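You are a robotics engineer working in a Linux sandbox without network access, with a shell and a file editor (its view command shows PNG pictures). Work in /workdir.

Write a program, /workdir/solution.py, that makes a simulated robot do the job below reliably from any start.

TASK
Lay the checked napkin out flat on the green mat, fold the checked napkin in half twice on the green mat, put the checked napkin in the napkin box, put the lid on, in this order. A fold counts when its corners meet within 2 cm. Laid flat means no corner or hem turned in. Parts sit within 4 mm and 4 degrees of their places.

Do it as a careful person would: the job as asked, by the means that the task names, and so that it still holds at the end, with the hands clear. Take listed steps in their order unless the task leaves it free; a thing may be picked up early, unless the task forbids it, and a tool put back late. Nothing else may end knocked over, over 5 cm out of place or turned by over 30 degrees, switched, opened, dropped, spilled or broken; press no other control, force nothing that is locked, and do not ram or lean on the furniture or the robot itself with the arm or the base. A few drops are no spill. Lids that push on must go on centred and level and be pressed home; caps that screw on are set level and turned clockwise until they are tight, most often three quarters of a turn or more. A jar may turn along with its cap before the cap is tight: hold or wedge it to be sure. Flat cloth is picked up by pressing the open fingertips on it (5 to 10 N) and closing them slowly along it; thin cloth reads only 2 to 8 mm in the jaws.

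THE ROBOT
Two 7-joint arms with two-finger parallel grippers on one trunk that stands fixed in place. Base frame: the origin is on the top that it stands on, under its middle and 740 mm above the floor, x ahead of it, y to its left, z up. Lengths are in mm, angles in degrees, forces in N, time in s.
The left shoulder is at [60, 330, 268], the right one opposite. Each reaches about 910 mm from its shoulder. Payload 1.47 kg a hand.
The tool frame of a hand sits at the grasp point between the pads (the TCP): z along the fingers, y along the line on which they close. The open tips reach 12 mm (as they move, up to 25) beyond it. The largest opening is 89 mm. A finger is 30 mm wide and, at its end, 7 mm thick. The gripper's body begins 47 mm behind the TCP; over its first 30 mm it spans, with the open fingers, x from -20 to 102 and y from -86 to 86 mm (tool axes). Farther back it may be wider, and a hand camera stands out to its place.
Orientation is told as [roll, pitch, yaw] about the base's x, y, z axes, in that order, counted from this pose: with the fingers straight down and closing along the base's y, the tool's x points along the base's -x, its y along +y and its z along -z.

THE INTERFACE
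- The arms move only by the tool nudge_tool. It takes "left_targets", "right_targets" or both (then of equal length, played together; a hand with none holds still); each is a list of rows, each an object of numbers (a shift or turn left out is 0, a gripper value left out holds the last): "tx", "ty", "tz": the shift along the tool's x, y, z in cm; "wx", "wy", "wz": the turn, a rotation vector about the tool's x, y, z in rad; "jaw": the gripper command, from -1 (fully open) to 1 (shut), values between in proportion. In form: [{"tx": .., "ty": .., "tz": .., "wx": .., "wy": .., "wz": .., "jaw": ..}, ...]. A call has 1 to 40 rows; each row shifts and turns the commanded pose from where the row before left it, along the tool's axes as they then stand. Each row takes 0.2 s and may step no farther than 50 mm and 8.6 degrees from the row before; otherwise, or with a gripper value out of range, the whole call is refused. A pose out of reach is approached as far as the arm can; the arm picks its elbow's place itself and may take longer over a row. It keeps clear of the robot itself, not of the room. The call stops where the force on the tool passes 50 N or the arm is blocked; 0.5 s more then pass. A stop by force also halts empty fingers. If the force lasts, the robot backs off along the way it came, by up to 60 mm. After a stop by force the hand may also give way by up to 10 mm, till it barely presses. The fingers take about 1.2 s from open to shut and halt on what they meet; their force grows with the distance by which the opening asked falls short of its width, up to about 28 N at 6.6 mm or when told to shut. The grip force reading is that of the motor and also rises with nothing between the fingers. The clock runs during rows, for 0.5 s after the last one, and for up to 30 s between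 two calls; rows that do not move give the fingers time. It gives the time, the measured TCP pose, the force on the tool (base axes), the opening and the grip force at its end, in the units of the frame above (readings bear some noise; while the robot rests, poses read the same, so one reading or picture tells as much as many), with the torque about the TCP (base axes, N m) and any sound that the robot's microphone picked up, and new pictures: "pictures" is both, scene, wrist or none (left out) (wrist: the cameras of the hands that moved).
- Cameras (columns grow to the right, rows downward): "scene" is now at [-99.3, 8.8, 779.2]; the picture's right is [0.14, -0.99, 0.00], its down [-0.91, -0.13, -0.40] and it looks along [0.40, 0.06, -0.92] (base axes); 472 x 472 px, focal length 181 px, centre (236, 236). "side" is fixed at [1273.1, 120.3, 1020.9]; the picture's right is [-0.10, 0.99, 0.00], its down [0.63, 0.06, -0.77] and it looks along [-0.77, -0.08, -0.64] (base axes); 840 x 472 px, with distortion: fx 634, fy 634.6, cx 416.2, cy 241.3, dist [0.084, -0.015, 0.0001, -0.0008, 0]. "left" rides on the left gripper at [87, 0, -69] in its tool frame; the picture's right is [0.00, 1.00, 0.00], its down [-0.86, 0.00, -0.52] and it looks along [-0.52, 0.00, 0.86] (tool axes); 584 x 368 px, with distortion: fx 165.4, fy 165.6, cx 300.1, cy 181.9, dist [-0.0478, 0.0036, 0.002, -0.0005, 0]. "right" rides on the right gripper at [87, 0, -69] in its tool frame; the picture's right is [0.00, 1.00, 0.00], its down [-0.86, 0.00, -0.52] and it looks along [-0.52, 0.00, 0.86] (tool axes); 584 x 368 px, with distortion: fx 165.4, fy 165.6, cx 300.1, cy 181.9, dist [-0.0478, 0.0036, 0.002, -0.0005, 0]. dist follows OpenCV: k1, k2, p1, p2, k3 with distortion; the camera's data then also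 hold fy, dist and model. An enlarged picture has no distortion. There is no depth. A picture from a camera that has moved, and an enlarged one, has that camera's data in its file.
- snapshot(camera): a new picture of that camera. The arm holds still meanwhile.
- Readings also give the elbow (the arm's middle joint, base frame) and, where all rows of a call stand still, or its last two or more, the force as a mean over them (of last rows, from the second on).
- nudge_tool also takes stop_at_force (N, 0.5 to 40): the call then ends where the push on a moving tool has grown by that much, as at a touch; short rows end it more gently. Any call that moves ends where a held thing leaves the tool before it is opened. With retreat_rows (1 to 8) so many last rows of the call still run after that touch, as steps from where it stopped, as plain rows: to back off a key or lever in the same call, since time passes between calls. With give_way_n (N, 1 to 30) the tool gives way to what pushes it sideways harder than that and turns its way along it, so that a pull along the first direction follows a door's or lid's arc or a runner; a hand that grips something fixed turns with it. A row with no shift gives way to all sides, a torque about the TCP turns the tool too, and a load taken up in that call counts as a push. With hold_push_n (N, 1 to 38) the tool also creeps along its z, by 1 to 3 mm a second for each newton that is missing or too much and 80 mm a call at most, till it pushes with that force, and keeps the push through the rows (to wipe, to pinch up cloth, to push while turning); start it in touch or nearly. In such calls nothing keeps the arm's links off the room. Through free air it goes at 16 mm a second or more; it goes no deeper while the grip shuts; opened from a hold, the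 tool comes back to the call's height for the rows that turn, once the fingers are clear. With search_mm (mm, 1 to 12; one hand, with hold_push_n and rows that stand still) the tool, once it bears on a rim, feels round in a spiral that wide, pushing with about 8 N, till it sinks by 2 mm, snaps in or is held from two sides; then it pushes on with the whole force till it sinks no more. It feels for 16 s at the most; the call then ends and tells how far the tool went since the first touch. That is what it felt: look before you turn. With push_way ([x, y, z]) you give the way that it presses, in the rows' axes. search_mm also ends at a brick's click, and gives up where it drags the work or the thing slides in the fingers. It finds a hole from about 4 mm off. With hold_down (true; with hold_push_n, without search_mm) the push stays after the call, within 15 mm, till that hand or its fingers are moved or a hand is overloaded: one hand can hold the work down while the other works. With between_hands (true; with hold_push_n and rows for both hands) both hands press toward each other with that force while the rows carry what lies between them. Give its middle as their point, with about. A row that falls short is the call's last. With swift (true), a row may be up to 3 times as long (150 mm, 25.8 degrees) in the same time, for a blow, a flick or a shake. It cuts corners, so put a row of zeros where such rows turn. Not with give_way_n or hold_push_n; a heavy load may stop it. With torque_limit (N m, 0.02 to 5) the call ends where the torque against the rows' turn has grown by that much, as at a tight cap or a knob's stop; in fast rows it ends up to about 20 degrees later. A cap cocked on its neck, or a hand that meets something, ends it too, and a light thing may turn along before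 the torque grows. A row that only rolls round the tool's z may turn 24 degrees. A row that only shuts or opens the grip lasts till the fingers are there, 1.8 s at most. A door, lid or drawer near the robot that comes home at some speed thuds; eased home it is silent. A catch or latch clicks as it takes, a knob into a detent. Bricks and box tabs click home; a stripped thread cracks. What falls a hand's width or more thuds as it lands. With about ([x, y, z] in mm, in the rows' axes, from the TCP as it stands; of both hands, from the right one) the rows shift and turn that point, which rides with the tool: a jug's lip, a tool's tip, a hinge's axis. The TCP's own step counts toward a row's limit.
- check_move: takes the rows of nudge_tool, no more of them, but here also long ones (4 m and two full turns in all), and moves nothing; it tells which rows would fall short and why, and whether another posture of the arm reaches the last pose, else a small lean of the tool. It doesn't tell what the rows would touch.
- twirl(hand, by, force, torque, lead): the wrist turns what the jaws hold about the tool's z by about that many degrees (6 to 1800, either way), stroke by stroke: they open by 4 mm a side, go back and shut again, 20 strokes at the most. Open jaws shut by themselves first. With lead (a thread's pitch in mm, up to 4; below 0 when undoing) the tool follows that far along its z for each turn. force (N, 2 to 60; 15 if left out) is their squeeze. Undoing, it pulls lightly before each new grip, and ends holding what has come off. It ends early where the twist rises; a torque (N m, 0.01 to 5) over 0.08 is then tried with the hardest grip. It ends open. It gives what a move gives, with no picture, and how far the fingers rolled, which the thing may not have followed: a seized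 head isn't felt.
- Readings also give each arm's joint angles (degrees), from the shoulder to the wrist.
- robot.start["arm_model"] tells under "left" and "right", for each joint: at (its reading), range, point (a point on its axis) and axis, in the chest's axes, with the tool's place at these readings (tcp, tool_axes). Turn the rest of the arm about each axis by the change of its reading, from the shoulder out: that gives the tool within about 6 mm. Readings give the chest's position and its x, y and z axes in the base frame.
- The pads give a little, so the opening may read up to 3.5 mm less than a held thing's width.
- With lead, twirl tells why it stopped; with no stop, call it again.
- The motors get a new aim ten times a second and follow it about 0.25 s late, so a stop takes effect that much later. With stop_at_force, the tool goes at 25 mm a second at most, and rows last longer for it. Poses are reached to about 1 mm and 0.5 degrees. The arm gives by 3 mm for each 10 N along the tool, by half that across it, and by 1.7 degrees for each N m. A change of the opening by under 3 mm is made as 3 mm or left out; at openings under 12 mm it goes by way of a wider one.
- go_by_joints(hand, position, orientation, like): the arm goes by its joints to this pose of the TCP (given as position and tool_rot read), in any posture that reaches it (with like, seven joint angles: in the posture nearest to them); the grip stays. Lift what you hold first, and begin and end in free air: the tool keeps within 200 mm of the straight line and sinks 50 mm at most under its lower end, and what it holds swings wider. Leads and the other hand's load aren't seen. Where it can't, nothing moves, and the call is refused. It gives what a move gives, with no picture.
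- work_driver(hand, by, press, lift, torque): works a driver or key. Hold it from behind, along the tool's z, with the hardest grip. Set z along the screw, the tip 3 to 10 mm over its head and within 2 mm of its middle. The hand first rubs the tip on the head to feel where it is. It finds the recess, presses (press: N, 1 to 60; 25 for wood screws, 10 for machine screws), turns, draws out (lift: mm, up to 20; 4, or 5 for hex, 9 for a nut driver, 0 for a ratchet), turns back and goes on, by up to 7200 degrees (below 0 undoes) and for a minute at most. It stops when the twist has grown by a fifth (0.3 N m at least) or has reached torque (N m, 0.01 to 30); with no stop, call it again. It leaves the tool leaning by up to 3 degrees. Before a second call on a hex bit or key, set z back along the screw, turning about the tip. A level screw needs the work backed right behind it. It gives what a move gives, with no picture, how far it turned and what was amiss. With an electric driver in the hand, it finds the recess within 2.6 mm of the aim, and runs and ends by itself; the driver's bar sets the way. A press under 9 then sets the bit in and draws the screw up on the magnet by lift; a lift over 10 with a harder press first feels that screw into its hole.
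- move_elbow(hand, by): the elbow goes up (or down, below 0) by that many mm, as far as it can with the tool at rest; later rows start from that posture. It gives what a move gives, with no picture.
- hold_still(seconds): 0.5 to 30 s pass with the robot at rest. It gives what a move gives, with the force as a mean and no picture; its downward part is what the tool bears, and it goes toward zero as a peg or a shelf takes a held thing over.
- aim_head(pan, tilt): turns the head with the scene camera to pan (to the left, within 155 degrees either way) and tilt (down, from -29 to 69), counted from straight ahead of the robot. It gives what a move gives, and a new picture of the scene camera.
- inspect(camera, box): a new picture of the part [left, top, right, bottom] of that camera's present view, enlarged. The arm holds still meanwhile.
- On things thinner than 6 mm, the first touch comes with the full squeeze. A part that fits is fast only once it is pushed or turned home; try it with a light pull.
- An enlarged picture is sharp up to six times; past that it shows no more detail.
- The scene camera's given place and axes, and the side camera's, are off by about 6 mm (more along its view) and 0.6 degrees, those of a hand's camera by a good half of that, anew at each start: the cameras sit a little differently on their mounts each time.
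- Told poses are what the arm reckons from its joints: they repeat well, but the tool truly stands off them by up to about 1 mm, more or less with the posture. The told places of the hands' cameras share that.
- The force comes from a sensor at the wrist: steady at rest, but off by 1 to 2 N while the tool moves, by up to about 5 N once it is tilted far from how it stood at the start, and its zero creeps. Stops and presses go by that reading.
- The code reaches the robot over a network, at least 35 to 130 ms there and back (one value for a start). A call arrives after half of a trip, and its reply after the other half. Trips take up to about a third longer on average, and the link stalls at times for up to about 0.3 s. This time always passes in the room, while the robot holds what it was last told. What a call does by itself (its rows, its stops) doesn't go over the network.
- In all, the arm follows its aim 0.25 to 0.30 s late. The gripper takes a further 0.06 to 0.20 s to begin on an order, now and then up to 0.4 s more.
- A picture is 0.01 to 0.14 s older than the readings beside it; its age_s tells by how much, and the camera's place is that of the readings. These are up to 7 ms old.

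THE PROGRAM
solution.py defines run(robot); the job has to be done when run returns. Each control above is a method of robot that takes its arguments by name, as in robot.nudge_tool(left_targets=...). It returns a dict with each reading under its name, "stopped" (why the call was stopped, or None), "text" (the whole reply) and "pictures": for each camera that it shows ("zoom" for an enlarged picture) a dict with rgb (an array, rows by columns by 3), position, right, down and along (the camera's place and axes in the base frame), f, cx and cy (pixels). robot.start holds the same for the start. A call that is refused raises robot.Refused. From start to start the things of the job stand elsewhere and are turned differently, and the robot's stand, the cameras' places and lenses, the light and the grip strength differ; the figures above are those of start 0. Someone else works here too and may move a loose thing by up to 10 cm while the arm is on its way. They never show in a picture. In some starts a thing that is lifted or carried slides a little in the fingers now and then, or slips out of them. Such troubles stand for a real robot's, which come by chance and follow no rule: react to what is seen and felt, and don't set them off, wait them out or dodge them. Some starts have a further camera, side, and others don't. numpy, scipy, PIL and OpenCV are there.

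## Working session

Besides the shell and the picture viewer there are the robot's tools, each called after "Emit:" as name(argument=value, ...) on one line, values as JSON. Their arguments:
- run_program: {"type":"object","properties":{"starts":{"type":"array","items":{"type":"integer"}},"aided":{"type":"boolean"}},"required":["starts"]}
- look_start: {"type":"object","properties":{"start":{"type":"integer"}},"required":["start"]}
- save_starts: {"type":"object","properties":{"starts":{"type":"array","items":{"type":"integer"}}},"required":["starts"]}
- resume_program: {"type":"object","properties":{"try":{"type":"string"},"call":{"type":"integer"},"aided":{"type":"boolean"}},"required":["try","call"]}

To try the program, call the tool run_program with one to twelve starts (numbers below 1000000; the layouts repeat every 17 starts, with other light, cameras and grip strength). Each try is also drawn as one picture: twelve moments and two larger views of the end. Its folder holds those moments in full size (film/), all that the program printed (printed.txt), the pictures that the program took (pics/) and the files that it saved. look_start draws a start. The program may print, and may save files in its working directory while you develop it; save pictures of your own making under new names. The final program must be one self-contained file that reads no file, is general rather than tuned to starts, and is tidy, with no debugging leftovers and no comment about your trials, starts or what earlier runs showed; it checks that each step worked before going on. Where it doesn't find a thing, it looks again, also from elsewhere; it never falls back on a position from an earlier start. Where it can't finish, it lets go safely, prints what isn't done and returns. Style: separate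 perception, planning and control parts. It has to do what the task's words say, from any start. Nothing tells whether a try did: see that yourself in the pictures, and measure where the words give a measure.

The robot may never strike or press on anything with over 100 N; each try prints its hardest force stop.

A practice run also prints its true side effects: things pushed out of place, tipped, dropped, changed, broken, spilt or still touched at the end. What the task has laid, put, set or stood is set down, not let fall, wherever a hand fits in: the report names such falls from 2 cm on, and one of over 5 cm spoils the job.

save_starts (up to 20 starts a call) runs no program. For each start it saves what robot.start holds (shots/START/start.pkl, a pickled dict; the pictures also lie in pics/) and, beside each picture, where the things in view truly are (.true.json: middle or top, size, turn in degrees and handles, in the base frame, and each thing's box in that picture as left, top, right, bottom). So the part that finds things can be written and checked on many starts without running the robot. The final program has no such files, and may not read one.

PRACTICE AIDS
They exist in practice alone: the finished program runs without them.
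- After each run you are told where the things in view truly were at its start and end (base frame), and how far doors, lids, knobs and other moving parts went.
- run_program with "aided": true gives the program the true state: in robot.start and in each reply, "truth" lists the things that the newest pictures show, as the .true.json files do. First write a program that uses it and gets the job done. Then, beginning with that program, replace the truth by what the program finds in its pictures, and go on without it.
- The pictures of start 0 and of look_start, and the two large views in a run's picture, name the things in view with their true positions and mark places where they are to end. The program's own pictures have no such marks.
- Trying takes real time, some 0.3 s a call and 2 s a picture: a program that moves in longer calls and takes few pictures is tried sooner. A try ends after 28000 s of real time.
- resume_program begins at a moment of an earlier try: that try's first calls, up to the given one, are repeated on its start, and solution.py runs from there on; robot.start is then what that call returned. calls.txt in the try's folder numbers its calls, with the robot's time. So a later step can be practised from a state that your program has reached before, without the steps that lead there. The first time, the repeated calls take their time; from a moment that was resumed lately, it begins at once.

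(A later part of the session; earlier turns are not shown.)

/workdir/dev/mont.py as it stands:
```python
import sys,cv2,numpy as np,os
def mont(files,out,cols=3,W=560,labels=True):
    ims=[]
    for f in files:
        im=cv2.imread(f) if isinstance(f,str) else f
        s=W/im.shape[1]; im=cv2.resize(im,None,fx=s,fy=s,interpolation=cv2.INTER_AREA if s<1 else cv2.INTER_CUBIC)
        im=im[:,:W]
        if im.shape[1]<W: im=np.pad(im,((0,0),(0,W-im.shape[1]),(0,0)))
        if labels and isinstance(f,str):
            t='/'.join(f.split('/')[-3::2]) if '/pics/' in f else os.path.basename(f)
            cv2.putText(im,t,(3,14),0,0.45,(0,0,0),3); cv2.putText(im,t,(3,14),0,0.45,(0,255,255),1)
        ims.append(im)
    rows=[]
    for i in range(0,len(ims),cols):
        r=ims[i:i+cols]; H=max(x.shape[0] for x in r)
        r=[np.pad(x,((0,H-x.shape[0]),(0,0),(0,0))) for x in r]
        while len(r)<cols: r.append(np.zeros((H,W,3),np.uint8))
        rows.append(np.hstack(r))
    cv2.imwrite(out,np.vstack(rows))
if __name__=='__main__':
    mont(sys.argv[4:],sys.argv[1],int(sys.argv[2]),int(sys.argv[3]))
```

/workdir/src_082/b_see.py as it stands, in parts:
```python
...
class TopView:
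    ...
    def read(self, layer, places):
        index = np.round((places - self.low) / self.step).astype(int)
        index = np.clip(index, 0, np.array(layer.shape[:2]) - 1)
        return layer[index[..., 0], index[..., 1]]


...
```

```bash
cd /workdir; python3 dev/sm.py runs/082_start*; grep -n "def unevenness" -A75 src/b_see.py
```

```text
== 082_start17
  . 98 0.21 z1,2,24,1 [125,34,181,174,102,185] h3c-90 t3c90 l4c0 l3c180
  222 0.86 z1,1,4,3 [244,313,279,304,393,415] hem rl t-4 c0 -365
  258 0.94 z1,1,2,3 [280,263,297,312,433,378] hem lr t-3 c180 -386
  291 0.94 z1,1,3,1 [292,308,300,302,427,423] iron
  322 0.96 z1,1,2,1 [310,314,306,300,438,432] FLAT
  353 RESULT [5,6,306,306,311,312]  FOLD 1 [326 160 318 159] 3 [2 1 4 3] 
  402 RESULT [3,18,18,20,28,31]  FOLD 2 [158 166 171 161] 8 [ 8 1 11 3] 
  402 #207 SETBACK round the second fold is askew
  . 410 0.26 z2,1,16,12 [3,20,18,28,18,31] t3c90 l3c180 l3c180
  495 #251 TROUBLE dev time cap
== 082_start18
  . 94 0.24 z1,1,42,2 [107,47,193,169,96,188] t3c-90 l4c180 l3c0
  184 0.79 z1,1,13,3 [303,286,301,198,351,415] hem lr t-7 c180 -407
  209 0.98 z5,2,2,5 [316,312,307,313,440,442] iron
  238 0.98 z7,1,2,4 [313,313,312,301,436,440] FLAT
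  268 RESULT [2,10,313,314,316,317]  FOLD 1 [322 161 325 163] 4 [1 1 5 5] 
  307 RESULT [5,7,8,11,14,14]  FOLD 2 [163 167 164 160] 4 [6 4 5 2] 
  372 RESULT [5,5,7,16,17,20]  FOLD 2 [160 169 167 158] 7 [2 2 9 3] 
  399 #232 SETBACK lid the hands would come too close to each other
  405 #240 SETBACK lid the hands would come too close to each other
  412 #248 SETBACK lid the hands would come too close to each other
  419 #256 SETBACK lid the hands would come too close to each other
  426 #264 SETBACK lid the hands would come too close to each other
  432 #272 SETBACK lid the hands would come too close to each other
  439 #280 SETBACK lid the hands would come too close to each other
  442 #283 TROUBLE the lid would not go on
== 082_start19
  . 95 0.24 z9,1,6,1 [101,25,208,185,77,226] t3c90 l4c180 l3c0
  176 0.74 z12,6,1,4 [163,289,223,301,384,314] hem lr t-4 c180 -407
  202 0.95 z6,2,1,1 [304,309,300,305,440,421] iron
  232 0.97 z3,1,1,3 [312,312,309,306,442,434] FLAT
  260 RESULT [5,9,305,310,313,318]  FOLD 1 [323 160 325 162] 3 [1 1 3 5] 
  305 RESULT [8,11,12,14,16,17]  FOLD 2 [165 168 168 161] 8 [3 9 2 5] 
  371 RESULT [7,7,9,18,21,23]  FOLD 2 [161 164 167 158] 3 [2 3 2 5 ] 
== 082_start20
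  . 102 0.22 z1,1,36,6 [104,40,187,161,97,180] h3c90 t3c90 t3c90
  170 #105 SETBACK stopped in row 16 (right hand): the held thing left the tool; the commanded pose is now the measu
  . 179 0.21 z1,1,1,1 [135,109,96,60,154,89] t3c90 l4c180 l3c0
  288 0.82 z7,1,1,1 [259,265,315,270,424,355] hem lr t-4 c180 -386
  309 0.95 z1,1,1,1 [305,305,294,301,440,412] iron
  340 0.95 z1,1,1,3 [305,310,297,293,440,412] hem lr t-91 c180 -386
  363 0.94 z1,1,1,11 [294,309,290,303,431,414] iron
  394 0.95 z1,1,1,8 [287,292,280,307,422,402] hem FLIP rl t0 c180 -394
  414 #223 SETBACK the left hand fell short of its aim
  419 0.96 z12,10,16,8 [272,298,298,302,423,404] iron
  450 0.98 z11,16,10,6 [294,308,309,310,441,422] hem FLIP rl t1 c180 -394
  467 #251 SETBACK the left hand fell short of its aim
  472 #256 TROUBLE dev time cap
== 082_start21
  . 102 0.21 z5,1,1,1 [103,14,193,187,99,181] h3c90 t3c90 l4c0 l3c180
  218 0.72 z11,1,1,1 [313,275,239,213,372,358] hem rl t4 c0 -340
  250 0.93 z3,1,1,13 [303,303,296,296,428,419] iron
  280 0.96 z4,1,1,10 [309,312,302,305,431,437] SQ
  298 0.96 z5,1,1,10 [312,312,304,306,436,436] FLAT
  329 RESULT [9,10,305,308,313,317]  FOLD 1 [324 161 321 160] 2 [2 1 3 2 ] 
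  374 RESULT [7,22,24,26,42,48]  FOLD 2 [161 179 172 163] 14 [ 8 1 22 3] 
  374 #198 SETBACK round the second fold is askew
  . 382 0.27 z9,5,3,1 [26,7,42,24,22,48] t3c90 l3c0 t3c90 t3c90
  495 #255 TROUBLE dev time cap
== 082_start23
  . 80 0.23 z1,1,49,1 [109,53,174,151,109,189] h3c90 t3c90 l4c180 l3c0
  195 0.74 z4,20,1,3 [157,290,226,308,369,336] hem lr t9 c180 -458
  220 0.94 z1,18,9,1 [281,288,292,316,437,394] iron
  246 0.96 z1,15,3,1 [306,299,306,314,442,424] SQ
  265 0.97 z1,16,3,1 [307,303,309,314,443,429] FLAT
  293 RESULT [9,10,303,312,312,322]  FOLD 1 [322 160 328 160] 5 [2 0 7 5] 
  293 #161 SETBACK round the first fold is askew
  . 302 0.51 z2,1,1,1 [10,312,9,312,322,303] l3c180 t3c90 l4c180 l3c0
  413 0.77 z1,1,1,1 [243,242,259,302,396,339] hem lr t-2 c180 -458
  434 #228 SETBACK the left hand fell short of its aim
  440 0.95 z1,1,1,1 [300,300,295,308,439,412] iron
  462 0.97 z1,1,1,1 [305,307,296,301,441,414] SQ
  474 0.97 z1,1,1,1 [303,308,299,302,441,417] SQ
  496 0.98 z1,1,1,1 [304,310,299,303,439,421] hem lr t-91 c180 -458
  527 #279 TROUBLE dev time cap
== 082_start25
  . 94 0.18 z1,1,23,12 [119,38,184,173,90,196] h3c90 t3c90 l4c180 l3c0 l3c0 l3c0 t3c90 l4c180 l3c0
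  354 0.74 z3,1,2,6 [306,269,256,223,376,367] hem lr t-1 c180 -386
  378 0.93 z2,1,6,3 [307,292,306,293,423,424] iron
  410 0.94 z1,1,3,2 [307,289,308,290,422,423] FLAT
  442 RESULT [6,8,307,308,313,315]  FOLD 1 [323 160 322 158] 3 [2 0 5 3] 
  482 RESULT [7,13,14,16,17,18]  FOLD 2 [162 167 163 161] 7 [11 1 6 5] 
  549 #287 TROUBLE dev time cap
== 082_start26
  . 95 0.21 z1,0,16,1 [91,32,198,190,93,169] h3c90 t3c90 l3c180
  187 0.77 z9,2,13,20 [312,298,297,171,410,343] hem lr t100 c180 -386
  215 0.95 z7,1,2,1 [303,293,304,307,434,419] iron
  249 0.97 z6,1,1,1 [302,294,312,309,441,420] FLAT
  273 RESULT [7,15,305,307,313,315]  FOLD 1 [320 159 320 159] 2 [1 1 2 2] 
  322 RESULT [7,10,12,15,19,20]  FOLD 2 [162 165 161 160] 3 [5 1 5 2] 
  389 RESULT [11,16,17,17,20,21]  FOLD 2 [158 160 170 157 ] 2 [3 2 4 3] 
== 082_start27
  . 99 0.26 z2,1,47,6 [93,69,172,181,110,213] h3c-90 t3c90 l3c180 t3c90 t3c90 l3c180 t3c90 l4c180 l3c0 l3c0 t3c-90 l4c180 l3c0
  446 #237 SETBACK the cloth has slipped from the fingers
  . 467 0.19 z7,1,1,29 [41,123,68,131,163,93] t3c90
  491 #259 TROUBLE dev time cap
== 082_start30
  . 100 0.22 z7,1,47,52 [97,60,127,176,100,173] h3c-90 t3c90 l4c180 l3c0
  215 0.76 z1,3,3,1 [283,282,303,242,408,377] hem lr t3 c180 -407
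  237 0.95 z1,2,1,1 [314,302,300,299,439,419] iron
  261 0.96 z1,3,1,2 [314,309,299,299,443,419] SQ
  279 0.96 z1,3,1,1 [314,310,303,300,439,429] FLAT
  308 RESULT [3,11,305,307,313,315]  FOLD 1 [324 162 324 160] 3 [2 1 5 3] 
  351 RESULT [7,9,9,9,11,11]  FOLD 2 [162 165 161 164] 8 [12 2 5 3] 
  417 RESULT [6,8,8,15,17,17]  FOLD 2 [158 163 162 159 ] 4 [2 1 5 3] 
== 082_start31
  . 100 0.25 z1,1,52,3 [124,64,174,165,107,201] h3c90 t3c90 l3c180
  185 0.79 z1,7,2,1 [297,306,229,235,424,310] hem rl t5 c0 -390
  206 0.96 z1,1,5,20 [308,309,289,293,437,410] iron
  233 0.97 z1,1,4,10 [313,308,298,299,439,422] hem lr t-4 c180 -455
  267 0.98 z1,1,4,18 [308,311,299,300,438,422] iron
  297 0.97 z1,1,4,9 [310,311,310,310,441,436] FLAT
  326 RESULT [6,8,306,312,313,318]  FOLD 1 [326 159 321 162] 3 [2 1 4 4] 
  367 RESULT [4,8,9,11,11,12]  FOLD 2 [165 162 158 163] 5 [8 2 1 2] 
  426 RESULT [3,5,7,7,9,12]  FOLD 2 [161 168 160 157] 2 [3 3 4 0] 
  501 #280 TROUBLE something that the job needs is not to be seen
== 082_start33
  87 #63 SETBACK the grip on the lid failed
  . 120 0.25 z1,1,37,1 [108,48,181,149,88,207] h3c90 l4c180 l3c0 l3c0
  230 0.85 z9,1,4,1 [278,310,256,298,423,385] hem lr t6 c180 -478
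  263 0.96 z11,1,8,1 [308,281,299,309,418,428] iron
  289 0.98 z8,1,11,1 [311,304,308,310,438,433] SQ
  311 0.98 z8,1,11,1 [312,307,308,310,437,437] FLAT
  334 RESULT [7,14,309,311,315,317]  FOLD 1 [324 162 322 161] 3 [1 1 4 4] 
  378 RESULT [13,55,72,75,76,87]  FOLD 2 [176 185 197 156] 32 [ 1 17 36 3] 
  378 #211 SETBACK round the second fold is askew
  . 385 0.29 z4,1,1,1 [55,72,13,87,75,76] t3c90 l4c180 l3c0
  471 #255 TROUBLE dev time cap
470:def unevenness(cloth):
471-    """By how much the outline misses that of the flat napkin; zero or less with no corner or hem turned in."""
472-    corners = outer_square(cloth)
473-    DEV.note('flat?', side_lengths(corners), 'stray', straying(cloth, corners), 'short', shortfalls(cloth, corners), 'skew', skew(corners), 'share', round(cloth.share, 2).__repr__())
474-    return max(NAPKIN - 5 - side_lengths(corners).min(), straying(cloth, corners) - 8.5,
475-               shortfalls(cloth, corners).max() - 9, (abs(skew(corners)) - 22) / 3)
476-
477-
478-def is_spread(cloth):
479-    """Whether the outline shows no more than waves and narrow flaps, which stroking can open."""
480-    corners = outer_square(cloth)
481-    return (side_lengths(corners).min() > NAPKIN - 28 and straying(cloth, corners) < 17
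482-            and shortfalls(cloth, corners).max() < 20)
483-
484-
485-def misfold(cloth, times):
486-    """By how much the outline misses that of the napkin folded in half once or twice with its edges meeting."""
487-    corners = outer_square(cloth)
488-    DEV.note('FOLD', times, side_lengths(corners), straying(cloth, corners), shortfalls(cloth, corners))
489-    excess = np.sort(side_lengths(corners)) - NAPKIN / np.array([2, 2, 2, 2] if times == 2 else [2, 2, 1, 1])
490-    allowed = [15, 15, 15, 15] if times == 2 else [15, 15, 19, 19]
491-    return max(*excess - allowed, -10 - excess.min(), straying(cloth, corners) - 11, shortfalls(cloth, corners).max() - 15)
492-
493-
494-def rim_is_clear(view, box):
495-    """Whether the rim of the box shows all round, so that no cloth hangs over it."""
496-    top = TopView(view, box.centre - 170, box.centre + 170, z=BOX.top)
497-    corners = replace(box, side=BOX.side - 3).corners()
498-    rim = np.linspace(corners, np.roll(corners, -1, 0), 50)
499-    DEV.note('RIM', top.read(tidy(is_blue(top.rgb), cv2.MORPH_DILATE, 9) | ~top.seen, rim).mean(0) * 100)
500-    return top.read(tidy(is_blue(top.rgb), cv2.MORPH_DILATE, 9) | ~top.seen, rim).mean(0).min() > 0.7
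```

```bash
cd /workdir; for s in 17 18 19 21 25 26 30 31 33; do echo == $s; grep -E "NOTE (REL (before|end)|INFO|plan middle)" runs/082_start$s/log.txt | cut -c1-170 | tail -n 12; done
```

```text
== 17
  NOTE plan middle w314 lr t87 c-92 -255
  NOTE REL before [[-151, -150, 1], [-157, 150, 1], [155, -157, 2], [153, 157, 1]]
  NOTE REL end [[151, -157, 9], [160, 149, 3], [155, -156, 12], [157, 155, 2]]
  NOTE plan middle w161 rl t-8 c169 -290
  NOTE REL before [[-155, 77, 2], [-149, 79, 3], [157, 72, 9], [157, 76, 12]]
  NOTE INFO pulled 4.1
  NOTE INFO sweep [('left', 3.3, 8.0)]
  NOTE REL end [[151, 89, 1], [153, 88, 2], [177, 76, 12], [164, 88, 16]]
== 18
  NOTE REL before [[-151, -159, 4], [-159, 154, 2], [150, -155, 7], [155, 158, 1]]
  NOTE REL end [[152, -160, 1], [157, 156, 5], [154, -157, 10], [158, 157, 6]]
  NOTE plan middle w163 rl t-4 c169 -290
  NOTE REL before [[-155, 76, 5], [-157, 77, 6], [161, 75, 1], [157, 76, 10]]
  NOTE INFO pulled 5.8
  NOTE INFO sweep [('left', 3.1, 8.0)]
  NOTE REL end [[166, 87, 1], [158, 87, 1], [165, 92, 3], [162, 91, 14]]
  NOTE REL before [[128, 76, 14], [124, 73, 1], [131, 71, 1], [131, 76, 3]]
  NOTE INFO scoop 10.1 3.8
  NOTE INFO scoop 9.8 2.4
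  NOTE INFO scoop 9.8 2.6
  NOTE REL end [[-94, 83, 17], [-83, 80, 5], [-79, 78, 6], [-80, 80, 11]]
== 19
  NOTE REL before [[-158, -153, 3], [-152, 153, 3], [154, -156, 1], [157, 156, 1]]
  NOTE REL end [[156, -162, 3], [156, 151, 2], [154, -154, 7], [158, 156, 2]]
  NOTE plan middle w162 rl t-6 c169 -290
  NOTE REL before [[-152, 79, 2], [-157, 81, 2], [153, 72, 7], [161, 74, 3]]
  NOTE INFO pulled 4.2
  NOTE INFO sweep [('left', 8.0, 5.8)]
  NOTE REL end [[166, 77, 1], [159, 81, 1], [157, 89, 8], [168, 92, 4]]
  NOTE REL before [[132, 76, 4], [121, 75, 8], [123, 67, 1], [129, 61, 1]]
  NOTE INFO scoop 9.2 5.9
  NOTE INFO scoop 9.6 4.2
  NOTE INFO scoop 9.6 4.4
  NOTE REL end [[-77, 70, 9], [-97, 70, 14], [-81, 66, 5], [-77, 61, 7]]
== 21
  NOTE plan middle w317 lr t85 c-92 -255
  NOTE REL before [[-150, -153, 10], [-154, 151, 1], [156, -156, 5], [158, 156, 1]]
  NOTE REL end [[153, -159, 1], [157, 149, 1], [157, -156, 10], [159, 158, 1]]
  NOTE plan middle w163 rl t-9 c169 -290
  NOTE REL before [[-147, 76, 1], [-155, 79, 1], [162, 70, 1], [159, 74, 10]]
  NOTE INFO pulled 5.5
  NOTE INFO sweep [('left', 3.2, 8.1)]
  NOTE REL end [[145, 93, 3], [142, 99, 5], [181, 73, 1], [165, 88, 9]]
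== 25
  NOTE plan middle w316 lr t87 c-92 -290
  NOTE REL before [[-134, -153, 1], [-133, 154, 1], [156, -155, 2], [156, 153, 3]]
  NOTE REL end [[152, -160, 10], [153, 153, 6], [156, -154, 14], [158, 154, 9]]
  NOTE plan middle w162 rl t-8 c169 -290
  NOTE REL before [[-153, 72, 6], [-154, 77, 9], [161, 74, 10], [154, 78, 14]]
  NOTE INFO pulled 6.1
  NOTE INFO sweep [('left', 3.0, 8.7)]
  NOTE REL end [[163, 83, 1], [155, 93, 1], [166, 88, 14], [160, 87, 16]]
  NOTE REL before [[130, 72, 14], [126, 68, 1], [120, 79, 1], [123, 72, 16]]
  NOTE INFO scoop 9.5 4.1
  NOTE INFO scoop 9.5 3.7
  NOTE INFO scoop 9.5 2.9
== 26
  NOTE REL before [[-155, -154, 1], [-158, 158, 1], [154, -152, 6], [136, 149, 1]]
  NOTE REL end [[154, -157, 4], [159, 158, 5], [158, -155, 9], [150, 150, 13]]
  NOTE plan middle w162 rl t-9 c169 -290
  NOTE REL before [[-147, 71, 13], [-156, 80, 5], [160, 71, 4], [158, 75, 9]]
  NOTE INFO pulled 7.0
  NOTE INFO sweep [('left', 5.3, 9.0)]
  NOTE REL end [[153, 87, 1], [165, 89, 3], [168, 83, 11], [165, 85, 17]]
  NOTE REL before [[124, 75, 17], [112, 79, 1], [124, 79, 3], [127, 74, 11]]
  NOTE INFO scoop 10.1 3.4
  NOTE INFO scoop 10.1 3.5
  NOTE INFO scoop 10.1 3.1
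  NOTE REL end [[-95, 80, 22], [-92, 79, 5], [-81, 82, 7], [-80, 73, 20]]
== 30
  NOTE REL before [[-156, -155, 1], [-147, 148, 1], [154, -157, 3], [153, 157, 1]]
  NOTE REL end [[156, -157, 5], [148, 150, 8], [155, -155, 7], [153, 158, 13]]
  NOTE plan middle w162 rl t-5 c169 -290
  NOTE REL before [[-147, 71, 8], [-156, 75, 13], [158, 76, 7], [159, 77, 5]]
  NOTE INFO pulled 6.0
  NOTE INFO sweep [('left', 6.1, 8.4)]
  NOTE REL end [[156, 87, 4], [153, 95, 1], [152, 95, 10], [159, 97, 8]]
  NOTE REL before [[120, 77, 1], [119, 78, 10], [126, 78, 8], [123, 69, 4]]
  NOTE INFO scoop 9.9 3.1
  NOTE INFO scoop 9.5 0.8
  NOTE INFO scoop 9.1 2.7
  NOTE REL end [[-78, 81, 7], [-93, 83, 14], [-78, 81, 13], [-80, 74, 10]]
== 31
  NOTE plan middle w319 lr t85 c-96 -290
  NOTE REL before [[-153, -157, 1], [-153, 153, 9], [157, -154, 1], [157, 157, 4]]
  NOTE REL end [[154, -159, 1], [155, 154, 5], [158, -153, 4], [158, 159, 6]]
  NOTE plan middle w162 rl t-5 c169 -290
  NOTE REL before [[-153, 76, 5], [-158, 78, 6], [160, 73, 1], [154, 76, 4]]
  NOTE INFO pulled 3.9
  NOTE INFO sweep [('left', 2.8, 7.9)]
  NOTE REL end [[161, 78, 1], [157, 86, 1], [166, 88, 6], [162, 87, 7]]
  NOTE REL before [[124, 81, 6], [120, 80, 7], [114, 80, 1], [118, 71, 1]]
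  NOTE INFO scoop 2.8 4.2
  NOTE REL end [[-97, 83, 13], [-99, 81, 15], [-99, 90, 7], [-99, 83, 8]]
== 33
  NOTE plan middle w316 lr t-5 c-99 -255
  NOTE REL before [[-152, -156, 8], [-154, 156, 1], [159, -149, 1], [153, 158, 11]]
  NOTE REL end [[154, -158, 1], [153, 157, 1], [157, -152, 4], [150, 159, 15]]
  NOTE plan middle w163 rl t-3 c169 -290
  NOTE REL before [[-159, 76, 15], [-157, 79, 1], [157, 74, 1], [152, 77, 4]]
  NOTE INFO pulled 3.9
  NOTE INFO sweep [('left', 10.0, 7.9)]
  NOTE REL end [[171, 83, 1], [161, 12, 1], [215, 22, 4], [159, 88, 1]]
```

```bash
cd /workdir; grep -n -A60 "STAGE box home" runs/082_start31/log.txt | cut -c1-230 | head -120
```

```text
361:  NOTE STAGE box home call 251
362-[252 1424s c451.6] nudge 18  l:[298.5 479.7 260.9] [   0.     0.1 -179.7] F[-0.2, -0.4, 0.3] M[0.07, -0.04, 0.0] o88.8 g0 j[-18, -12, -19] r:[431.9  59.2 228.3] [   0.2   -0.5 -133.9] F[-0.1, 0.4, 0.4] M[-0.05, -0.01, 0.02] o8
363-[253 1425s c451.6] snaps  {'camera': 'right'}
364-[254 1426s c451.6] inspe  {'camera': 'right', 'box': [188, 25, 377, 215]}
365-  NOTE locate box True Block(centre=array([432.1,  59.9]), yaw=np.float64(60.18256030234435), side=np.float64(203.56944018901666), top=40.0, foot=0.0)
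366-[255 1431s c455.5] nudge 14  l:[300.3 479.7 259.1] [   0.     0.  -179.8] F[-0.2, -0.1, 0.1] M[0.02, -0.04, 0.0] o88.8 g0 j[-18, -12, -19] r:[ 409.7 -434.1  229.5] [ -0.1  -0.1 163.5] F[0.3, -0.6, 0.2] M[0.06, 0.02, 0.03] o88.
367-[256 1432s c455.5] snaps  {'camera': 'right'}
368-[257 1433s c455.5] inspe  {'camera': 'right', 'box': [188, 15, 382, 215]}
369-  NOTE locate lid True Block(centre=array([ 409.6, -434. ]), yaw=np.float64(3.802979025397459), side=np.float64(211.68827301013832), top=24.0, foot=0.0)
370-[258 1436s c457.5] nudge 4  l:[300.3 479.7 260. ] [   0.     0.  -179.8] F[0.1, -0.3, 0.1] M[0.05, 0.0, 0.0] o72.0 g0 j[-18, -12, -19] r:[ 410.2 -434.2  110.7] [  -0.2    0.  -176.3] F[-0.5, -0.1, -0.3] M[0.01, -0.07, 0.02] o7
371-[259 1437s c458.5] nudge 2  r:[ 409.6 -434.1   68.7] [  -0.2    0.  -176.3] F[-0.7, -0.1, 0.2] M[0.01, -0.11, 0.03] o71.6 g0 j[-24, -2, -19]
372-[260 1438s c459.9] nudge 4 {'stop_at_force': 8} r:[ 409.5 -434.2   49. ] [  -0.1    0.  -176.3] F[-0.4, 0.0, -0.3] M[0.0, -0.07, 0.03] o71.6 g0 j[-24, 1, -21]
373-[261 1441s c462.0] nudge 1  r:[ 409.4 -434.3   49.2] [  -0.1    0.  -175.9] F[-0.4, -0.1, -0.1] M[0.06, -0.03, 0.03] o44.8 g28 j[-24, 1, -22]
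374-[262 1450s c467.9] nudge 26  r:[431.5  60.8  94.3] [ -0.2  -0.1 150.5] F[-0.5, 0.0, -0.7] M[0.0, -0.08, 0.02] o44.8 g27 j[5, -3, 78]
375-[263 1452s c467.9] snaps  {'camera': 'right'}
376-  TRUE bow lid [431.0, 61.0, 63.0] -33.0 tilt 0 [41.0, 85.0]
377-  NOTE in hand [431.5  60.8] -29.5 (array([434.5,  59.2]), np.float64(-33.46062928474142))
378-[264 1454s c468.8] nudge 1  r:[429.4  60.5  94.7] [  0.2   0.2 154.1] F[-0.5, 0.1, -1.0] M[-0.03, -0.09, 0.03] o44.8 g27 j[6, -3, 75]
379-[265 1461s c471.4] nudge 11 {'stop_at_force': 6} r:[428.9  62.2  74.9] [  0.1   0.1 154.1] F[0.3, -0.5, 0.8] M[-0.09, 0.03, -0.02] o44.8 g27 j[6, -4, 75]
380-    ! stopped in row 10 (right hand): the force on the tool changed by as much as was asked; the commanded pose now lies on the row's line, as far along as the tool got
381-[266 1464s c472.9] nudge 5 {'hold_push_n': 8} r:[428.9  62.1  74.7] [  0.1   0.2 154.2] F[-1.8, -1.1, 6.9] M[-0.01, 0.06, 0.03] o44.8 g27 j[6, -4, 75]
382-  NOTE skirt 25.7
383-[267 1467s c474.5] nudge 5 {'hold_push_n': 18} r:[429.2  62.5  74.5] [  0.1   0.2 154.2] F[-3.7, -4.4, 15.9] M[-0.13, 0.17, 0.05] o44.8 g28 j[6, -4, 75]
384-  NOTE skirt 25.5
385-[268 1493s c480.4] nudge 26  r:[ 415.9 -433.5   67.3] [  -0.1    1.1 -175.9] F[0.4, 9.8, 28.1] M[0.28, -0.11, 0.05] o44.4 g26 j[-22, 0, -20]
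386-[269 1497s c481.3] nudge 4 {'stop_at_force': 3} r:[ 414.9 -434.6   67.9] [  -0.1    1.  -175.9] F[-2.6, 0.3, 3.8] M[0.01, 0.0, 0.01] o44.4 g26 j[-22, -1, -20]
387-    ! stopped in row 2 (right hand): the force on the tool changed by as much as was asked; the commanded pose now lies on the row's line, as far along as the tool got
388-[270 1500s c482.9] nudge 1  r:[ 414.8 -434.7   67.9] [  -0.1    1.  -175.9] F[-0.2, 0.3, 0.0] M[-0.05, -0.03, 0.03] o68.4 g0 j[-22, -1, -20]
389-[271 1501s c483.9] nudge 2  r:[ 416.2 -433.6  109.1] [   0.     1.1 -175.9] F[-0.2, -0.4, -0.3] M[0.05, -0.02, 0.02] o68.4 g0 j[-21, -4, -17]
390-[272 1505s c487.3] nudge 14  l:[300.3 479.6 259.9] [   0.     0.  -179.8] F[-0.2, -0.2, 0.2] M[0.05, -0.04, 0.0] o88.8 g0 j[-18, -12, -19] r:[431.3  60.1 230.4] [   0.2   -0.1 -133.8] F[0.0, -0.4, -0.2] M[0.07, -0.03, 0.03] o8
391-[273 1506s c487.3] snaps  {'camera': 'right'}
392-  TRUE napkin [[490, -361, 14], [488, -363, 15], [489, -354, 7], [487, -361, 8]] open 0.26 top 24.0 d [3, 12, 7, 7, 10, 7]
393-  TRUE napkin box [413.0, -432.0, 20.0] -4.0 tilt 0 [0.0, 40.0]
394-  TRUE bow lid [415.0, -434.0, 44.0] -4.0 tilt 0 [22.0, 66.0]
395-[274 1511s c491.7] nudge 18  l:[300.3 479.5 259.9] [   0.     0.  -179.8] F[-0.1, -0.4, 0.2] M[0.07, -0.04, 0.0] o88.8 g0 j[-18, -12, -19] r:[ 300.7 -480.9  258.9] [   0.1    0.2 -179.9] F[-0.7, -0.4, -0.4] M[0.06, -0.1, 0.03]
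396-[275 1513s c492.8] aim_h  {'pan': 0, 'tilt': 58}
397-[276 1516s c494.2] aim_h  {'pan': 25, 'tilt': 55}
398-[277 1519s c496.0] aim_h  {'pan': -25, 'tilt': 55}
399-[278 1521s c497.4] aim_h  {'pan': 0, 'tilt': 40}
400-[279 1525s c500.8] nudge 13  l:[300.3 479.6 259.9] [   0.     0.  -179.8] F[-0.2, -0.3, 0.1] M[0.05, -0.04, 0.0] o88.8 g0 j[-18, -12, -19] r:[349.  -60.3 369.4] [   0.1   11.8 -179.7] F[-0.6, 0.2, 0.0] M[-0.03, -0.09, 0.02] o8
401-[280 1526s c500.8] snaps  {'camera': 'right'}
402-  NOTE TROUBLE something that the job needs is not to be seen
403-[281 1528s c501.9] nudge 2  l:[300.3 479.5 259.9] [   0.     0.  -179.8] F[-0.2, -0.2, 0.2] M[0.04, -0.05, 0.0] o88.8 g0 j[-18, -12, -19] r:[350.  -60.3 369.6] [  -0.1   11.8 -179.7] F[-0.5, 0.1, -0.3] M[-0.02, -0.07, 0.03] o8
404-[282 1529s c502.8] nudge 1  l:[300.3 479.5 259.9] [   0.     0.  -179.8] F[0.0, -0.4, 0.3] M[0.07, -0.01, 0.0] o88.8 g0 j[-18, -12, -19] r:[350.  -60.3 369.6] [  -0.1   11.8 -179.7] F[-0.5, 0.0, -0.3] M[-0.01, -0.08, 0.03] o88
```

```bash
cd /workdir; for s in 19 26 30; do echo == $s; grep -E "TRUE bow lid|skirt|in hand|TRUE napkin box" runs/082_start$s/log.txt | tail -n 6 | cut -c1-170; done; ls runs/082_start19; cat runs/082_start19/printed.txt | tail -n 20 | cut -c1-400; grep -l "bow lid" runs/0*/*.txt | head -3
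```

```text
== 19
  TRUE napkin box [193.0, -87.0, 20.0] 87.0 tilt 0 [0.0, 40.0]
  TRUE napkin box [454.0, 230.0, 20.0] 89.0 tilt 0 [0.0, 40.0]
  TRUE bow lid [454.0, 230.0, 68.0] 178.0 tilt 0 [46.0, 90.0]
  NOTE in hand [454.9 230.1] 88.9 (array([453.4, 229.5]), np.float64(88.75844164744568))
  NOTE skirt 22.0
  NOTE skirt 21.9
== 26
  TRUE napkin box [199.0, -88.0, 20.0] 176.0 tilt 0 [0.0, 40.0]
  TRUE napkin box [338.0, 122.0, 20.0] 168.0 tilt 0 [0.0, 40.0]
  TRUE bow lid [335.0, 122.0, 68.0] 78.0 tilt 0 [46.0, 90.0]
  NOTE in hand [336.2 121.6] 77.8 (array([335.9, 121.1]), np.float64(77.82741515251668))
  NOTE skirt 22.0
  NOTE skirt 21.8
== 30
  TRUE napkin box [195.0, -84.0, 20.0] -91.0 tilt 0 [0.0, 40.0]
  TRUE napkin box [342.0, 156.0, 20.0] -114.0 tilt 0 [0.0, 40.0]
  TRUE bow lid [342.0, 155.0, 69.0] -114.0 tilt 0 [46.0, 92.0]
  NOTE in hand [343.1 155.3] -23.6 (array([341.9, 156.7]), np.float64(-23.70479773297997))
  NOTE skirt 21.3
  NOTE skirt 21.0
calls.txt
film
film.png
log.txt
peek_0147_hang_r.png
peek_0163_open_l.png
peek_0165_swept_l.png
peek_0169_hang_l.png
pics
printed.txt
solution.py
state_0073.pkl
state_0086.pkl
state_0099.pkl
state_0112.pkl
state_0125.pkl
state_0152.pkl
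state_0174.pkl
state_0210.pkl
state_0224.pkl
top_01.png
top_02.png
top_03.png
top_04.png
top_05.png
top_06.png
top_07.png
top_08.png
top_09.png
top_10.png
runs/002_start7/printed.txt
runs/004_start0/log.txt
runs/004_start12/log.txt
```

```bash
cd /workdir; grep -n -A14 "STAGE box home" runs/082_start18/log.txt | cut -c1-330; python3 dev/mont.py v/m.png 6 330 runs/082_start27/top_0[1-9].png runs/082_start27/top_1*.png
```

```text
330:  NOTE STAGE box home call 227
331-[228 1236s c394.2] nudge 1  l:[404.9 254.  230. ] [ -0.4  -0.1 167.5] F[0.3, 0.2, 0.1] M[-0.03, 0.05, -0.01] o88.9 g0 j[17, 7, -6] r:[ 299.5 -479.9  259.8] [   0.     0.1 -179.8] F[0.3, -0.5, 0.3] M[0.07, 0.04, -0.01] o88.9 g0 j[-16, -11, -21]
332-[229 1238s c396.2] nudge 6  l:[299.5 480.2 260. ] [ -0.1  -0.1 180. ] F[0.0, 0.1, 0.0] M[-0.01, 0.01, 0.01] o88.9 g0 j[-7, -5, -27] r:[ 299.4 -479.9  259.8] [   0.     0.1 -179.8] F[0.1, -0.5, 0.3] M[0.08, 0.02, -0.01] o88.9 g0 j[-16, -11, -21]
333-[230 1240s c397.0] nudge 1  l:[299.9 479.8 260. ] [ -0.1  -0.1 180. ] F[0.3, 0.1, 0.1] M[-0.02, 0.04, 0.0] o88.9 g0 j[-7, -5, -27] r:[ 300.6 -479.8  261. ] [   0.     0.1 -179.8] F[0.3, -0.6, -0.3] M[0.09, 0.04, 0.0] o88.9 g0 j[-16, -11, -21]
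334-[231 1241s c397.8] nudge 1  l:[299.9 479.8 260. ] [ -0.1  -0.1 180. ] F[0.3, 0.1, 0.0] M[-0.01, 0.03, 0.01] o88.9 g0 j[-7, -5, -27] r:[ 300.5 -479.8  260.9] [   0.     0.1 -179.8] F[0.4, -0.5, -0.2] M[0.08, 0.05, 0.0] o88.9 g0 j[-16, -11, -21]
335-[232 1242s c398.6] nudge 1  l:[299.9 479.8 260. ] [ -0.1  -0.1 180. ] F[0.3, 0.2, 0.0] M[-0.01, 0.04, 0.01] o88.9 g0 j[-7, -5, -27] r:[ 300.5 -479.9  259.6] [   0.     0.  -179.8] F[0.4, -0.4, 0.3] M[0.06, 0.06, -0.01] o88.9 g0 j[-16, -11, -21]
336-  NOTE SETBACK lid the hands would come too close to each other
337-[233 1243s c399.8] nudge 3  r:[ 300.5 -479.9  259.7] [   0.     0.1 -179.8] F[0.5, -0.4, 0.0] M[0.06, 0.07, -0.01] o88.9 g0 j[-16, -11, -21]
338-[234 1244s c400.5] nudge 1  r:[ 300.5 -479.9  259.7] [   0.     0.1 -179.8] F[0.2, -0.2, 0.0] M[0.03, 0.02, -0.01] o88.9 g0 j[-16, -11, -21]
339-[235 1245s c401.3] nudge 1  r:[ 300.5 -479.9  259.7] [   0.     0.1 -179.8] F[0.3, -0.5, 0.1] M[0.08, 0.04, -0.01] o88.9 g0 j[-16, -11, -21]
340-[236 1246s c402.1] nudge 1  l:[299.9 479.8 260. ] [ -0.1  -0.1 180. ] F[0.3, 0.1, 0.1] M[-0.01, 0.04, 0.01] o88.9 g0 j[-7, -5, -27] r:[ 300.5 -479.9  259.7] [   0.     0.1 -179.8] F[0.3, -0.5, 0.0] M[0.07, 0.05, 0.0] o88.9 g0 j[-16, -11, -21]
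341-[237 1247s c402.9] nudge 1  l:[299.9 479.8 260. ] [ -0.1  -0.1 180. ] F[0.4, 0.0, 0.0] M[-0.01, 0.05, 0.01] o88.9 g0 j[-7, -5, -27] r:[ 300.5 -479.9  259.7] [   0.     0.1 -179.8] F[0.3, -0.3, 0.0] M[0.04, 0.05, -0.01] o88.9 g0 j[-16, -11, -21]
342-[238 1248s c403.7] nudge 1  l:[299.9 479.8 260. ] [ -0.1  -0.1 180. ] F[0.3, 0.1, 0.1] M[-0.01, 0.04, 0.01] o88.9 g0 j[-7, -5, -27] r:[ 299.5 -479.9  259.9] [  0.    0.1 179.7] F[0.2, -0.8, -0.1] M[0.11, 0.03, 0.0] o88.9 g0 j[-16, -11, -21]
343-[239 1249s c404.5] nudge 1  l:[300.2 480.2 260.3] [ -0.1  -0.1 180. ] F[0.4, 0.0, 0.0] M[0.0, 0.05, 0.0] o88.9 g0 j[-7, -5, -27] r:[ 299.5 -480.   259.9] [  0.    0.1 179.7] F[0.1, -0.5, -0.1] M[0.08, 0.01, -0.01] o88.9 g0 j[-16, -11, -21]
344-[240 1250s c405.4] nudge 1  l:[300.3 480.1 260.5] [ -0.1  -0.1 180. ] F[0.4, 0.1, 0.1] M[-0.01, 0.06, 0.0] o88.9 g0 j[-7, -5, -27] r:[ 299.9 -480.4  259.9] [  0.    0.1 179.7] F[-0.2, -0.8, -0.3] M[0.11, -0.03, -0.01] o88.9 g0 j[-16, -11, -21]
```

View /workdir/v/m.png

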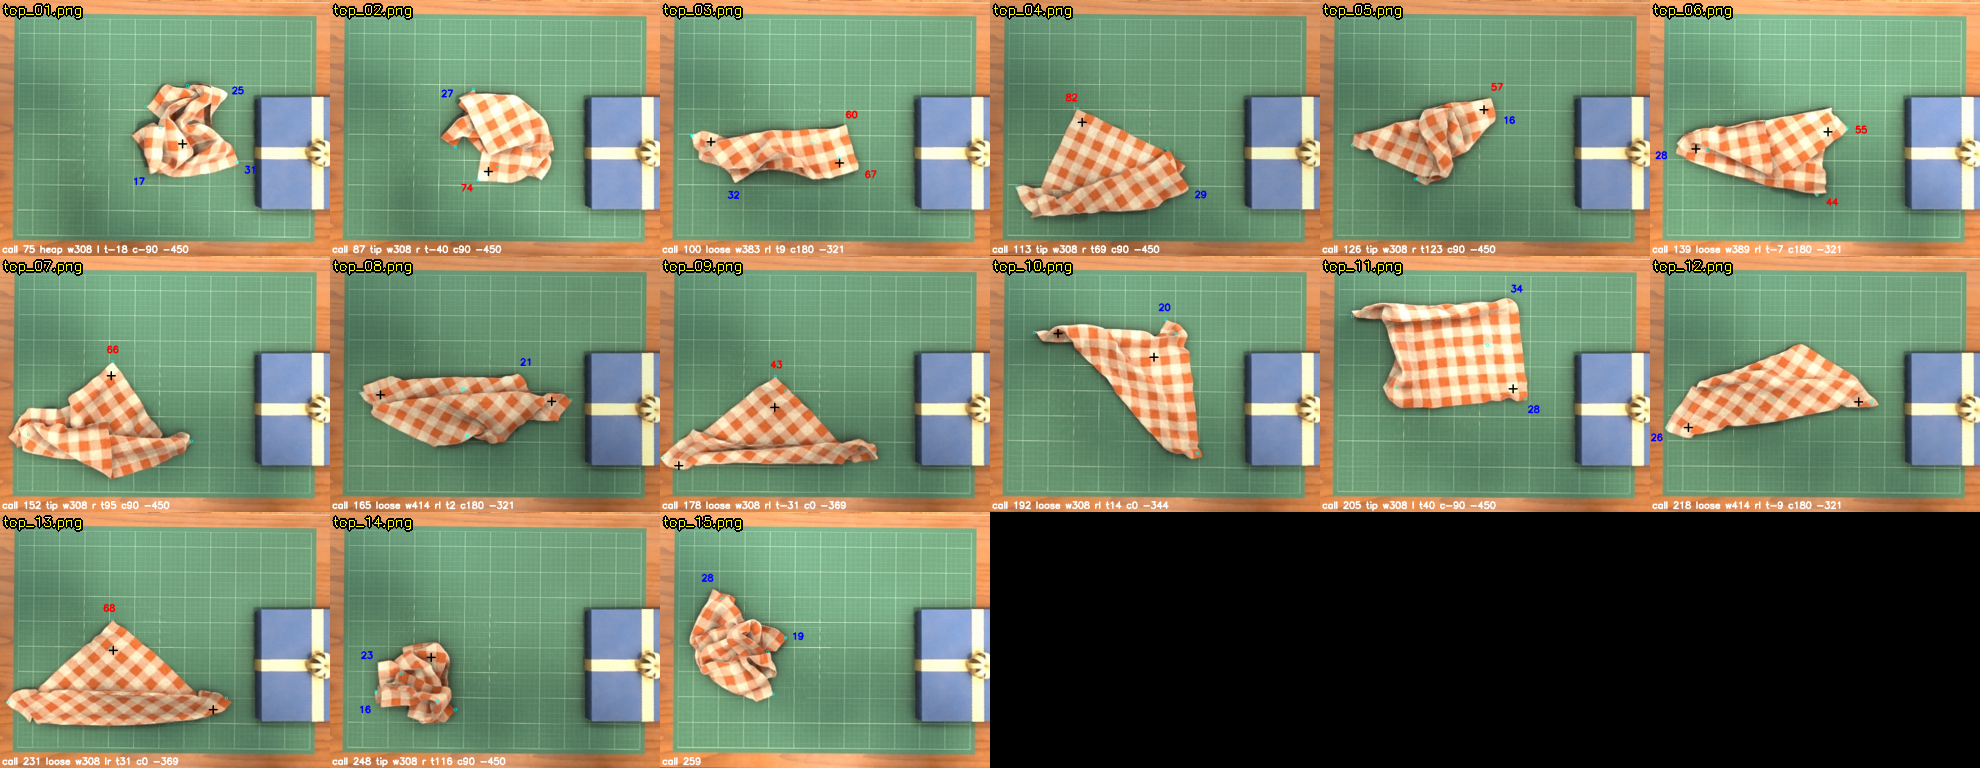

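```bash
cd /workdir; grep -E "TRUE napkin \[|NOTE plan|NOTE gap|SETBACK" runs/082_start27/log.txt | cut -c1-170 | head -70
```

```text
  TRUE napkin [[498, -146, 2], [456, -63, 1], [414, -92, 47], [358, -230, 25]] open 0.25 top 59.0 d [93, 69, 151, 165, 110, 195]
  TRUE napkin [[498, -146, 2], [456, -63, 1], [414, -92, 47], [346, -245, 6]] open 0.26 top 59.0 d [93, 69, 172, 181, 110, 213]
  NOTE plan heap w308 l t-18 c-90 -450
  NOTE gap 0.0 -> None
  TRUE napkin [[375, -22, 1], [491, -58, 3], [310, -66, 1], [337, -106, 4]] open 0.26 top 36.0 d [121, 181, 48, 92, 78, 161]
  NOTE plan tip w308 r t-40 c90 -450
  NOTE gap 0.0 -> None
  TRUE napkin [[382, -76, 2], [354, -129, 10], [399, 165, 1], [375, 135, 10]] open 0.26 top 53.0 d [60, 298, 39, 211, 242, 265]
  NOTE plan loose w383 rl t9 c180 -321
  NOTE gap 258.7 -> 258.9
  TRUE napkin [[372, -125, 9], [301, -123, 3], [296, 174, 3], [452, 54, 1]] open 0.43 top 33.0 d [71, 297, 197, 196, 309, 233]
  NOTE plan tip w308 r t69 c90 -450
  NOTE gap 0.0 -> None
  TRUE napkin [[428, 20, 1], [394, -49, 1], [312, 37, 3], [379, 163, 1]] open 0.26 top 44.0 d [77, 119, 143, 151, 117, 213]
  NOTE plan tip w308 r t123 c90 -450
  NOTE gap 0.0 -> None
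  TRUE napkin [[426, 0, 31], [371, 112, 1], [280, -105, 1], [414, -166, 1]] open 0.35 top 31.0 d [128, 235, 147, 169, 182, 281]
  NOTE plan loose w389 rl t-7 c180 -321
  NOTE gap 265.4 -> 301.5
  TRUE napkin [[341, 11, 12], [313, 171, 1], [458, 3, 1], [300, -154, 1]] open 0.41 top 36.0 d [163, 222, 223, 170, 118, 325]
  NOTE plan tip w308 r t95 c90 -450
  NOTE gap 0.0 -> None
  TRUE napkin [[382, -252, 1], [311, -46, 18], [396, 167, 1], [403, -38, 1]] open 0.41 top 34.0 d [219, 230, 205, 215, 419, 94]
  NOTE plan loose w414 rl t2 c180 -321
  NOTE gap 341.2 -> 377.5
  TRUE napkin [[276, -199, 1], [400, -23, 1], [267, 222, 6], [429, -2, 1]] open 0.38 top 27.0 d [215, 279, 276, 249, 421, 36]
  NOTE plan loose w308 rl t-31 c0 -369
  NOTE gap 223.7 -> 225.1
  TRUE napkin [[276, -186, 19], [514, -143, 2], [516, 139, 1], [542, -121, 3]] open 0.41 top 30.0 d [242, 282, 261, 274, 404, 36]
  NOTE plan loose w308 rl t14 c0 -344
  NOTE gap 196.6 -> 220.3
  TRUE napkin [[384, -182, 3], [406, 76, 1], [548, 163, 1], [491, -106, 1]] open 0.55 top 36.0 d [259, 167, 275, 131, 382, 201]
  NOTE plan tip w308 l t40 c-90 -450
  NOTE gap 0.0 -> None
  TRUE napkin [[378, -214, 1], [383, -17, 3], [326, 195, 1], [385, -35, 1]] open 0.42 top 30.0 d [197, 220, 237, 179, 412, 18]
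  NOTE plan loose w414 rl t-9 c180 -321
  NOTE gap 342.6 -> 366.2
  TRUE napkin [[298, -223, 20], [398, 8, 1], [289, 213, 1], [453, 4, 5]] open 0.49 top 25.0 d [252, 232, 266, 275, 437, 55]
  NOTE plan loose w308 lr t31 c0 -369
  NOTE SETBACK the cloth has slipped from the fingers
  TRUE napkin [[275, -23, 7], [292, 14, 1], [311, 136, 1], [346, 85, 29]] open 0.19 top 68.0 d [41, 123, 68, 131, 163, 93]
  NOTE plan tip w308 r t116 c90 -450
  NOTE gap 0.0 -> None
  TRUE napkin [[418, -23, 16], [497, 105, 1], [306, 2, 1], [390, 13, 5]] open 0.26 top 69.0 d [151, 217, 85, 47, 116, 141]
```

```bash
cd /workdir; python3 - <<'E'
import glob,re
for f in sorted(glob.glob('runs/0[4-8]*/log.txt')):
    t=open(f).read()
    if 'INFO scoop' not in t or 'STAGE packed' not in t: continue
    L=t.split('\n')
    for i,l in enumerate(L):
        if 'STAGE packed' in l:
            pre=[x for x in L[max(0,i-40):i] if 'INFO scoop' in x or 'REL before' in x]
            post=[x for x in L[i:i+8] if 'REL end' in x]
            print(f.split('/')[1],[x.split()[3] for x in pre if 'scoop' in x],[x.split('before')[1] for x in pre if 'before' in x][-1:],[x.split('end')[1] for x in post])
E
```

```text
067_start8 ["[('left',", "[('right',"] [' [[120, 64, 1], [122, 73, 3], [125, 77, 1], [124, 78, 1]]'] [' [[-14, 55, 5], [-21, 66, 8], [-13, 70, 5], [-12, 69, 5]]']
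068_start6 ["[('left',", "[('right',", "[('right',", "[('right',"] [' [[113, 60, 1], [108, 82, 1], [122, 28, 2], [124, 69, 1]]'] [' [[-25, 83, 5], [-42, 89, 5], [-17, 31, 7], [-24, 81, 8]]']
068_start7 ["[('left',", "[('right',", "[('right',"] [' [[95, 46, 1], [109, 74, 1], [121, 74, 3], [123, 79, 1]]'] [' [[-3, 51, 22], [-27, 73, 7], [-14, 73, 10], [-15, 82, 12]]']
071_start0 ["[('left',", "[('left',", "[('left',", "[('left',"] [] [' [[-32, 74, 5], [-3, -28, 13], [-13, 50, 8], [-5, -7, 8]]']
071_start1 ["[('left',", "[('left',", "[('left',", "[('right',"] [' [[91, 52, 1], [102, 61, 16], [142, 59, 9], [119, 66, 7]]'] [' [[-26, 51, 5], [-42, 54, 14], [-1, 64, 26], [-19, 66, 8]]']
071_start10 ["[('left',", "[('left',", "[('left',", "[('left',"] [' [[103, 69, 1], [130, 73, 12], [128, 77, 12], [133, 78, 5]]'] [' [[-1, 69, 5], [36, -95, 13], [-15, 80, 7], [24, -101, 1]]']
071_start14 ["[('left',", "[('right',", "[('right',", "[('right',"] [] [' [[-22, -17, 18], [-9, 6, 5], [-35, 31, 16], [-14, 61, 5]]']
071_start15 ["[('left',", "[('left',", "[('left',", "[('left',"] [' [[130, 72, 4], [124, 76, 2], [134, 69, 1], [132, 72, 1]]'] [' [[-17, 73, 9], [-12, 80, 7], [-6, 76, 6], [-4, 67, 6]]']
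071_start2 ["[('left',", "[('right',", "[('right',", "[('right',"] [' [[127, 71, 5], [124, 86, 2], [116, 88, 2], [144, 60, 6]]'] [' [[-4, 75, 17], [-16, 87, 10], [-30, 89, 5], [-9, 67, 35]]']
071_start7 ["[('left',", "[('right',"] [' [[129, 79, 1], [111, 85, 1], [147, 62, 12], [135, 63, 8]]'] [' [[-1, 51, 33], [-11, 87, 5], [-22, 22, 42], [-2, 58, 6]]']
071_start9 ["[('left',"] [' [[112, 64, 1], [105, 68, 1], [141, 54, 2], [125, 58, 9]]'] [' [[-29, 55, 6], [-28, 62, 5], [0, 43, 11], [-14, 47, 18]]']
078_start8 ['2.3'] [' [[102, 81, 13], [130, 65, 1], [143, 60, 3], [130, 61, 3]]'] [' [[-123, 99, 15], [-107, 83, 5], [-103, 85, 5], [-111, 84, 7]]']
079_start0 ['4.0'] [' [[110, 92, 1], [109, 63, 9], [127, 75, 7], [115, 77, 24]]'] [' [[-95, 81, 5], [-99, 66, 14], [-88, 63, 16], [-106, 66, 26]]']
079_start1 ['3.6'] [' [[116, 71, 1], [88, 38, 3], [126, 74, 5], [124, 75, 5]]'] [' [[-95, 69, 6], [-130, 37, 6], [-98, 70, 12], [-98, 69, 13]]']
079_start10 ['8.0', '4.8'] [' [[141, 62, 2], [102, 69, 10], [108, 95, 3], [123, 57, 14]]'] [' [[-89, 70, 9], [-117, 77, 15], [-108, 96, 6], [-105, 63, 19]]']
079_start12 ['10.8', '9.7', '9.2'] [' [[118, 84, 11], [139, 66, 4], [122, 85, 1], [118, 79, 11]]'] [' [[-89, 74, 17], [-64, 50, 11], [-79, 71, 5], [-95, 72, 13]]']
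079_start14 ['10.1', '2.9'] [' [[128, 75, 21], [98, 63, 1], [136, 67, 7], [128, 71, 15]]'] [' [[-86, 58, 16], [-82, 56, 5], [-73, 49, 15], [-84, 51, 15]]']
079_start15 ['10.0', '10.0', '10.0'] [' [[131, 79, 1], [100, 53, 2], [121, 84, 1], [126, 75, 18]]'] [' [[-80, 75, 9], [-110, 50, 6], [-88, 80, 5], [-99, 74, 22]]']
079_start5 ['3.2'] [' [[124, 80, 1], [125, 76, 3], [116, 76, 1], [120, 70, 2]]'] [' [[-102, 87, 7], [-100, 81, 9], [-103, 86, 5], [-104, 83, 7]]']
079_start7 ['3.2'] [' [[129, 78, 1], [127, 79, 2], [117, 75, 3], [131, 64, 1]]'] [' [[-95, 80, 10], [-95, 79, 11], [-92, 75, 11], [-92, 68, 11]]']
082_start18 ['10.1', '9.8', '9.8'] [' [[128, 76, 14], [124, 73, 1], [131, 71, 1], [131, 76, 3]]'] [' [[-94, 83, 17], [-83, 80, 5], [-79, 78, 6], [-80, 80, 11]]']
082_start19 ['9.2', '9.6', '9.6'] [' [[132, 76, 4], [121, 75, 8], [123, 67, 1], [129, 61, 1]]'] [' [[-77, 70, 9], [-97, 70, 14], [-81, 66, 5], [-77, 61, 7]]']
082_start25 ['9.5', '9.5', '9.5'] [' [[130, 72, 14], [126, 68, 1], [120, 79, 1], [123, 72, 16]]'] []
082_start26 ['10.1', '10.1', '10.1'] [' [[124, 75, 17], [112, 79, 1], [124, 79, 3], [127, 74, 11]]'] [' [[-95, 80, 22], [-92, 79, 5], [-81, 82, 7], [-80, 73, 20]]']
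082_start30 ['9.9', '9.5', '9.1'] [' [[120, 77, 1], [119, 78, 10], [126, 78, 8], [123, 69, 4]]'] [' [[-78, 81, 7], [-93, 83, 14], [-78, 81, 13], [-80, 74, 10]]']
082_start31 ['2.8'] [' [[124, 81, 6], [120, 80, 7], [114, 80, 1], [118, 71, 1]]'] [' [[-97, 83, 13], [-99, 81, 15], [-99, 90, 7], [-99, 83, 8]]']
```

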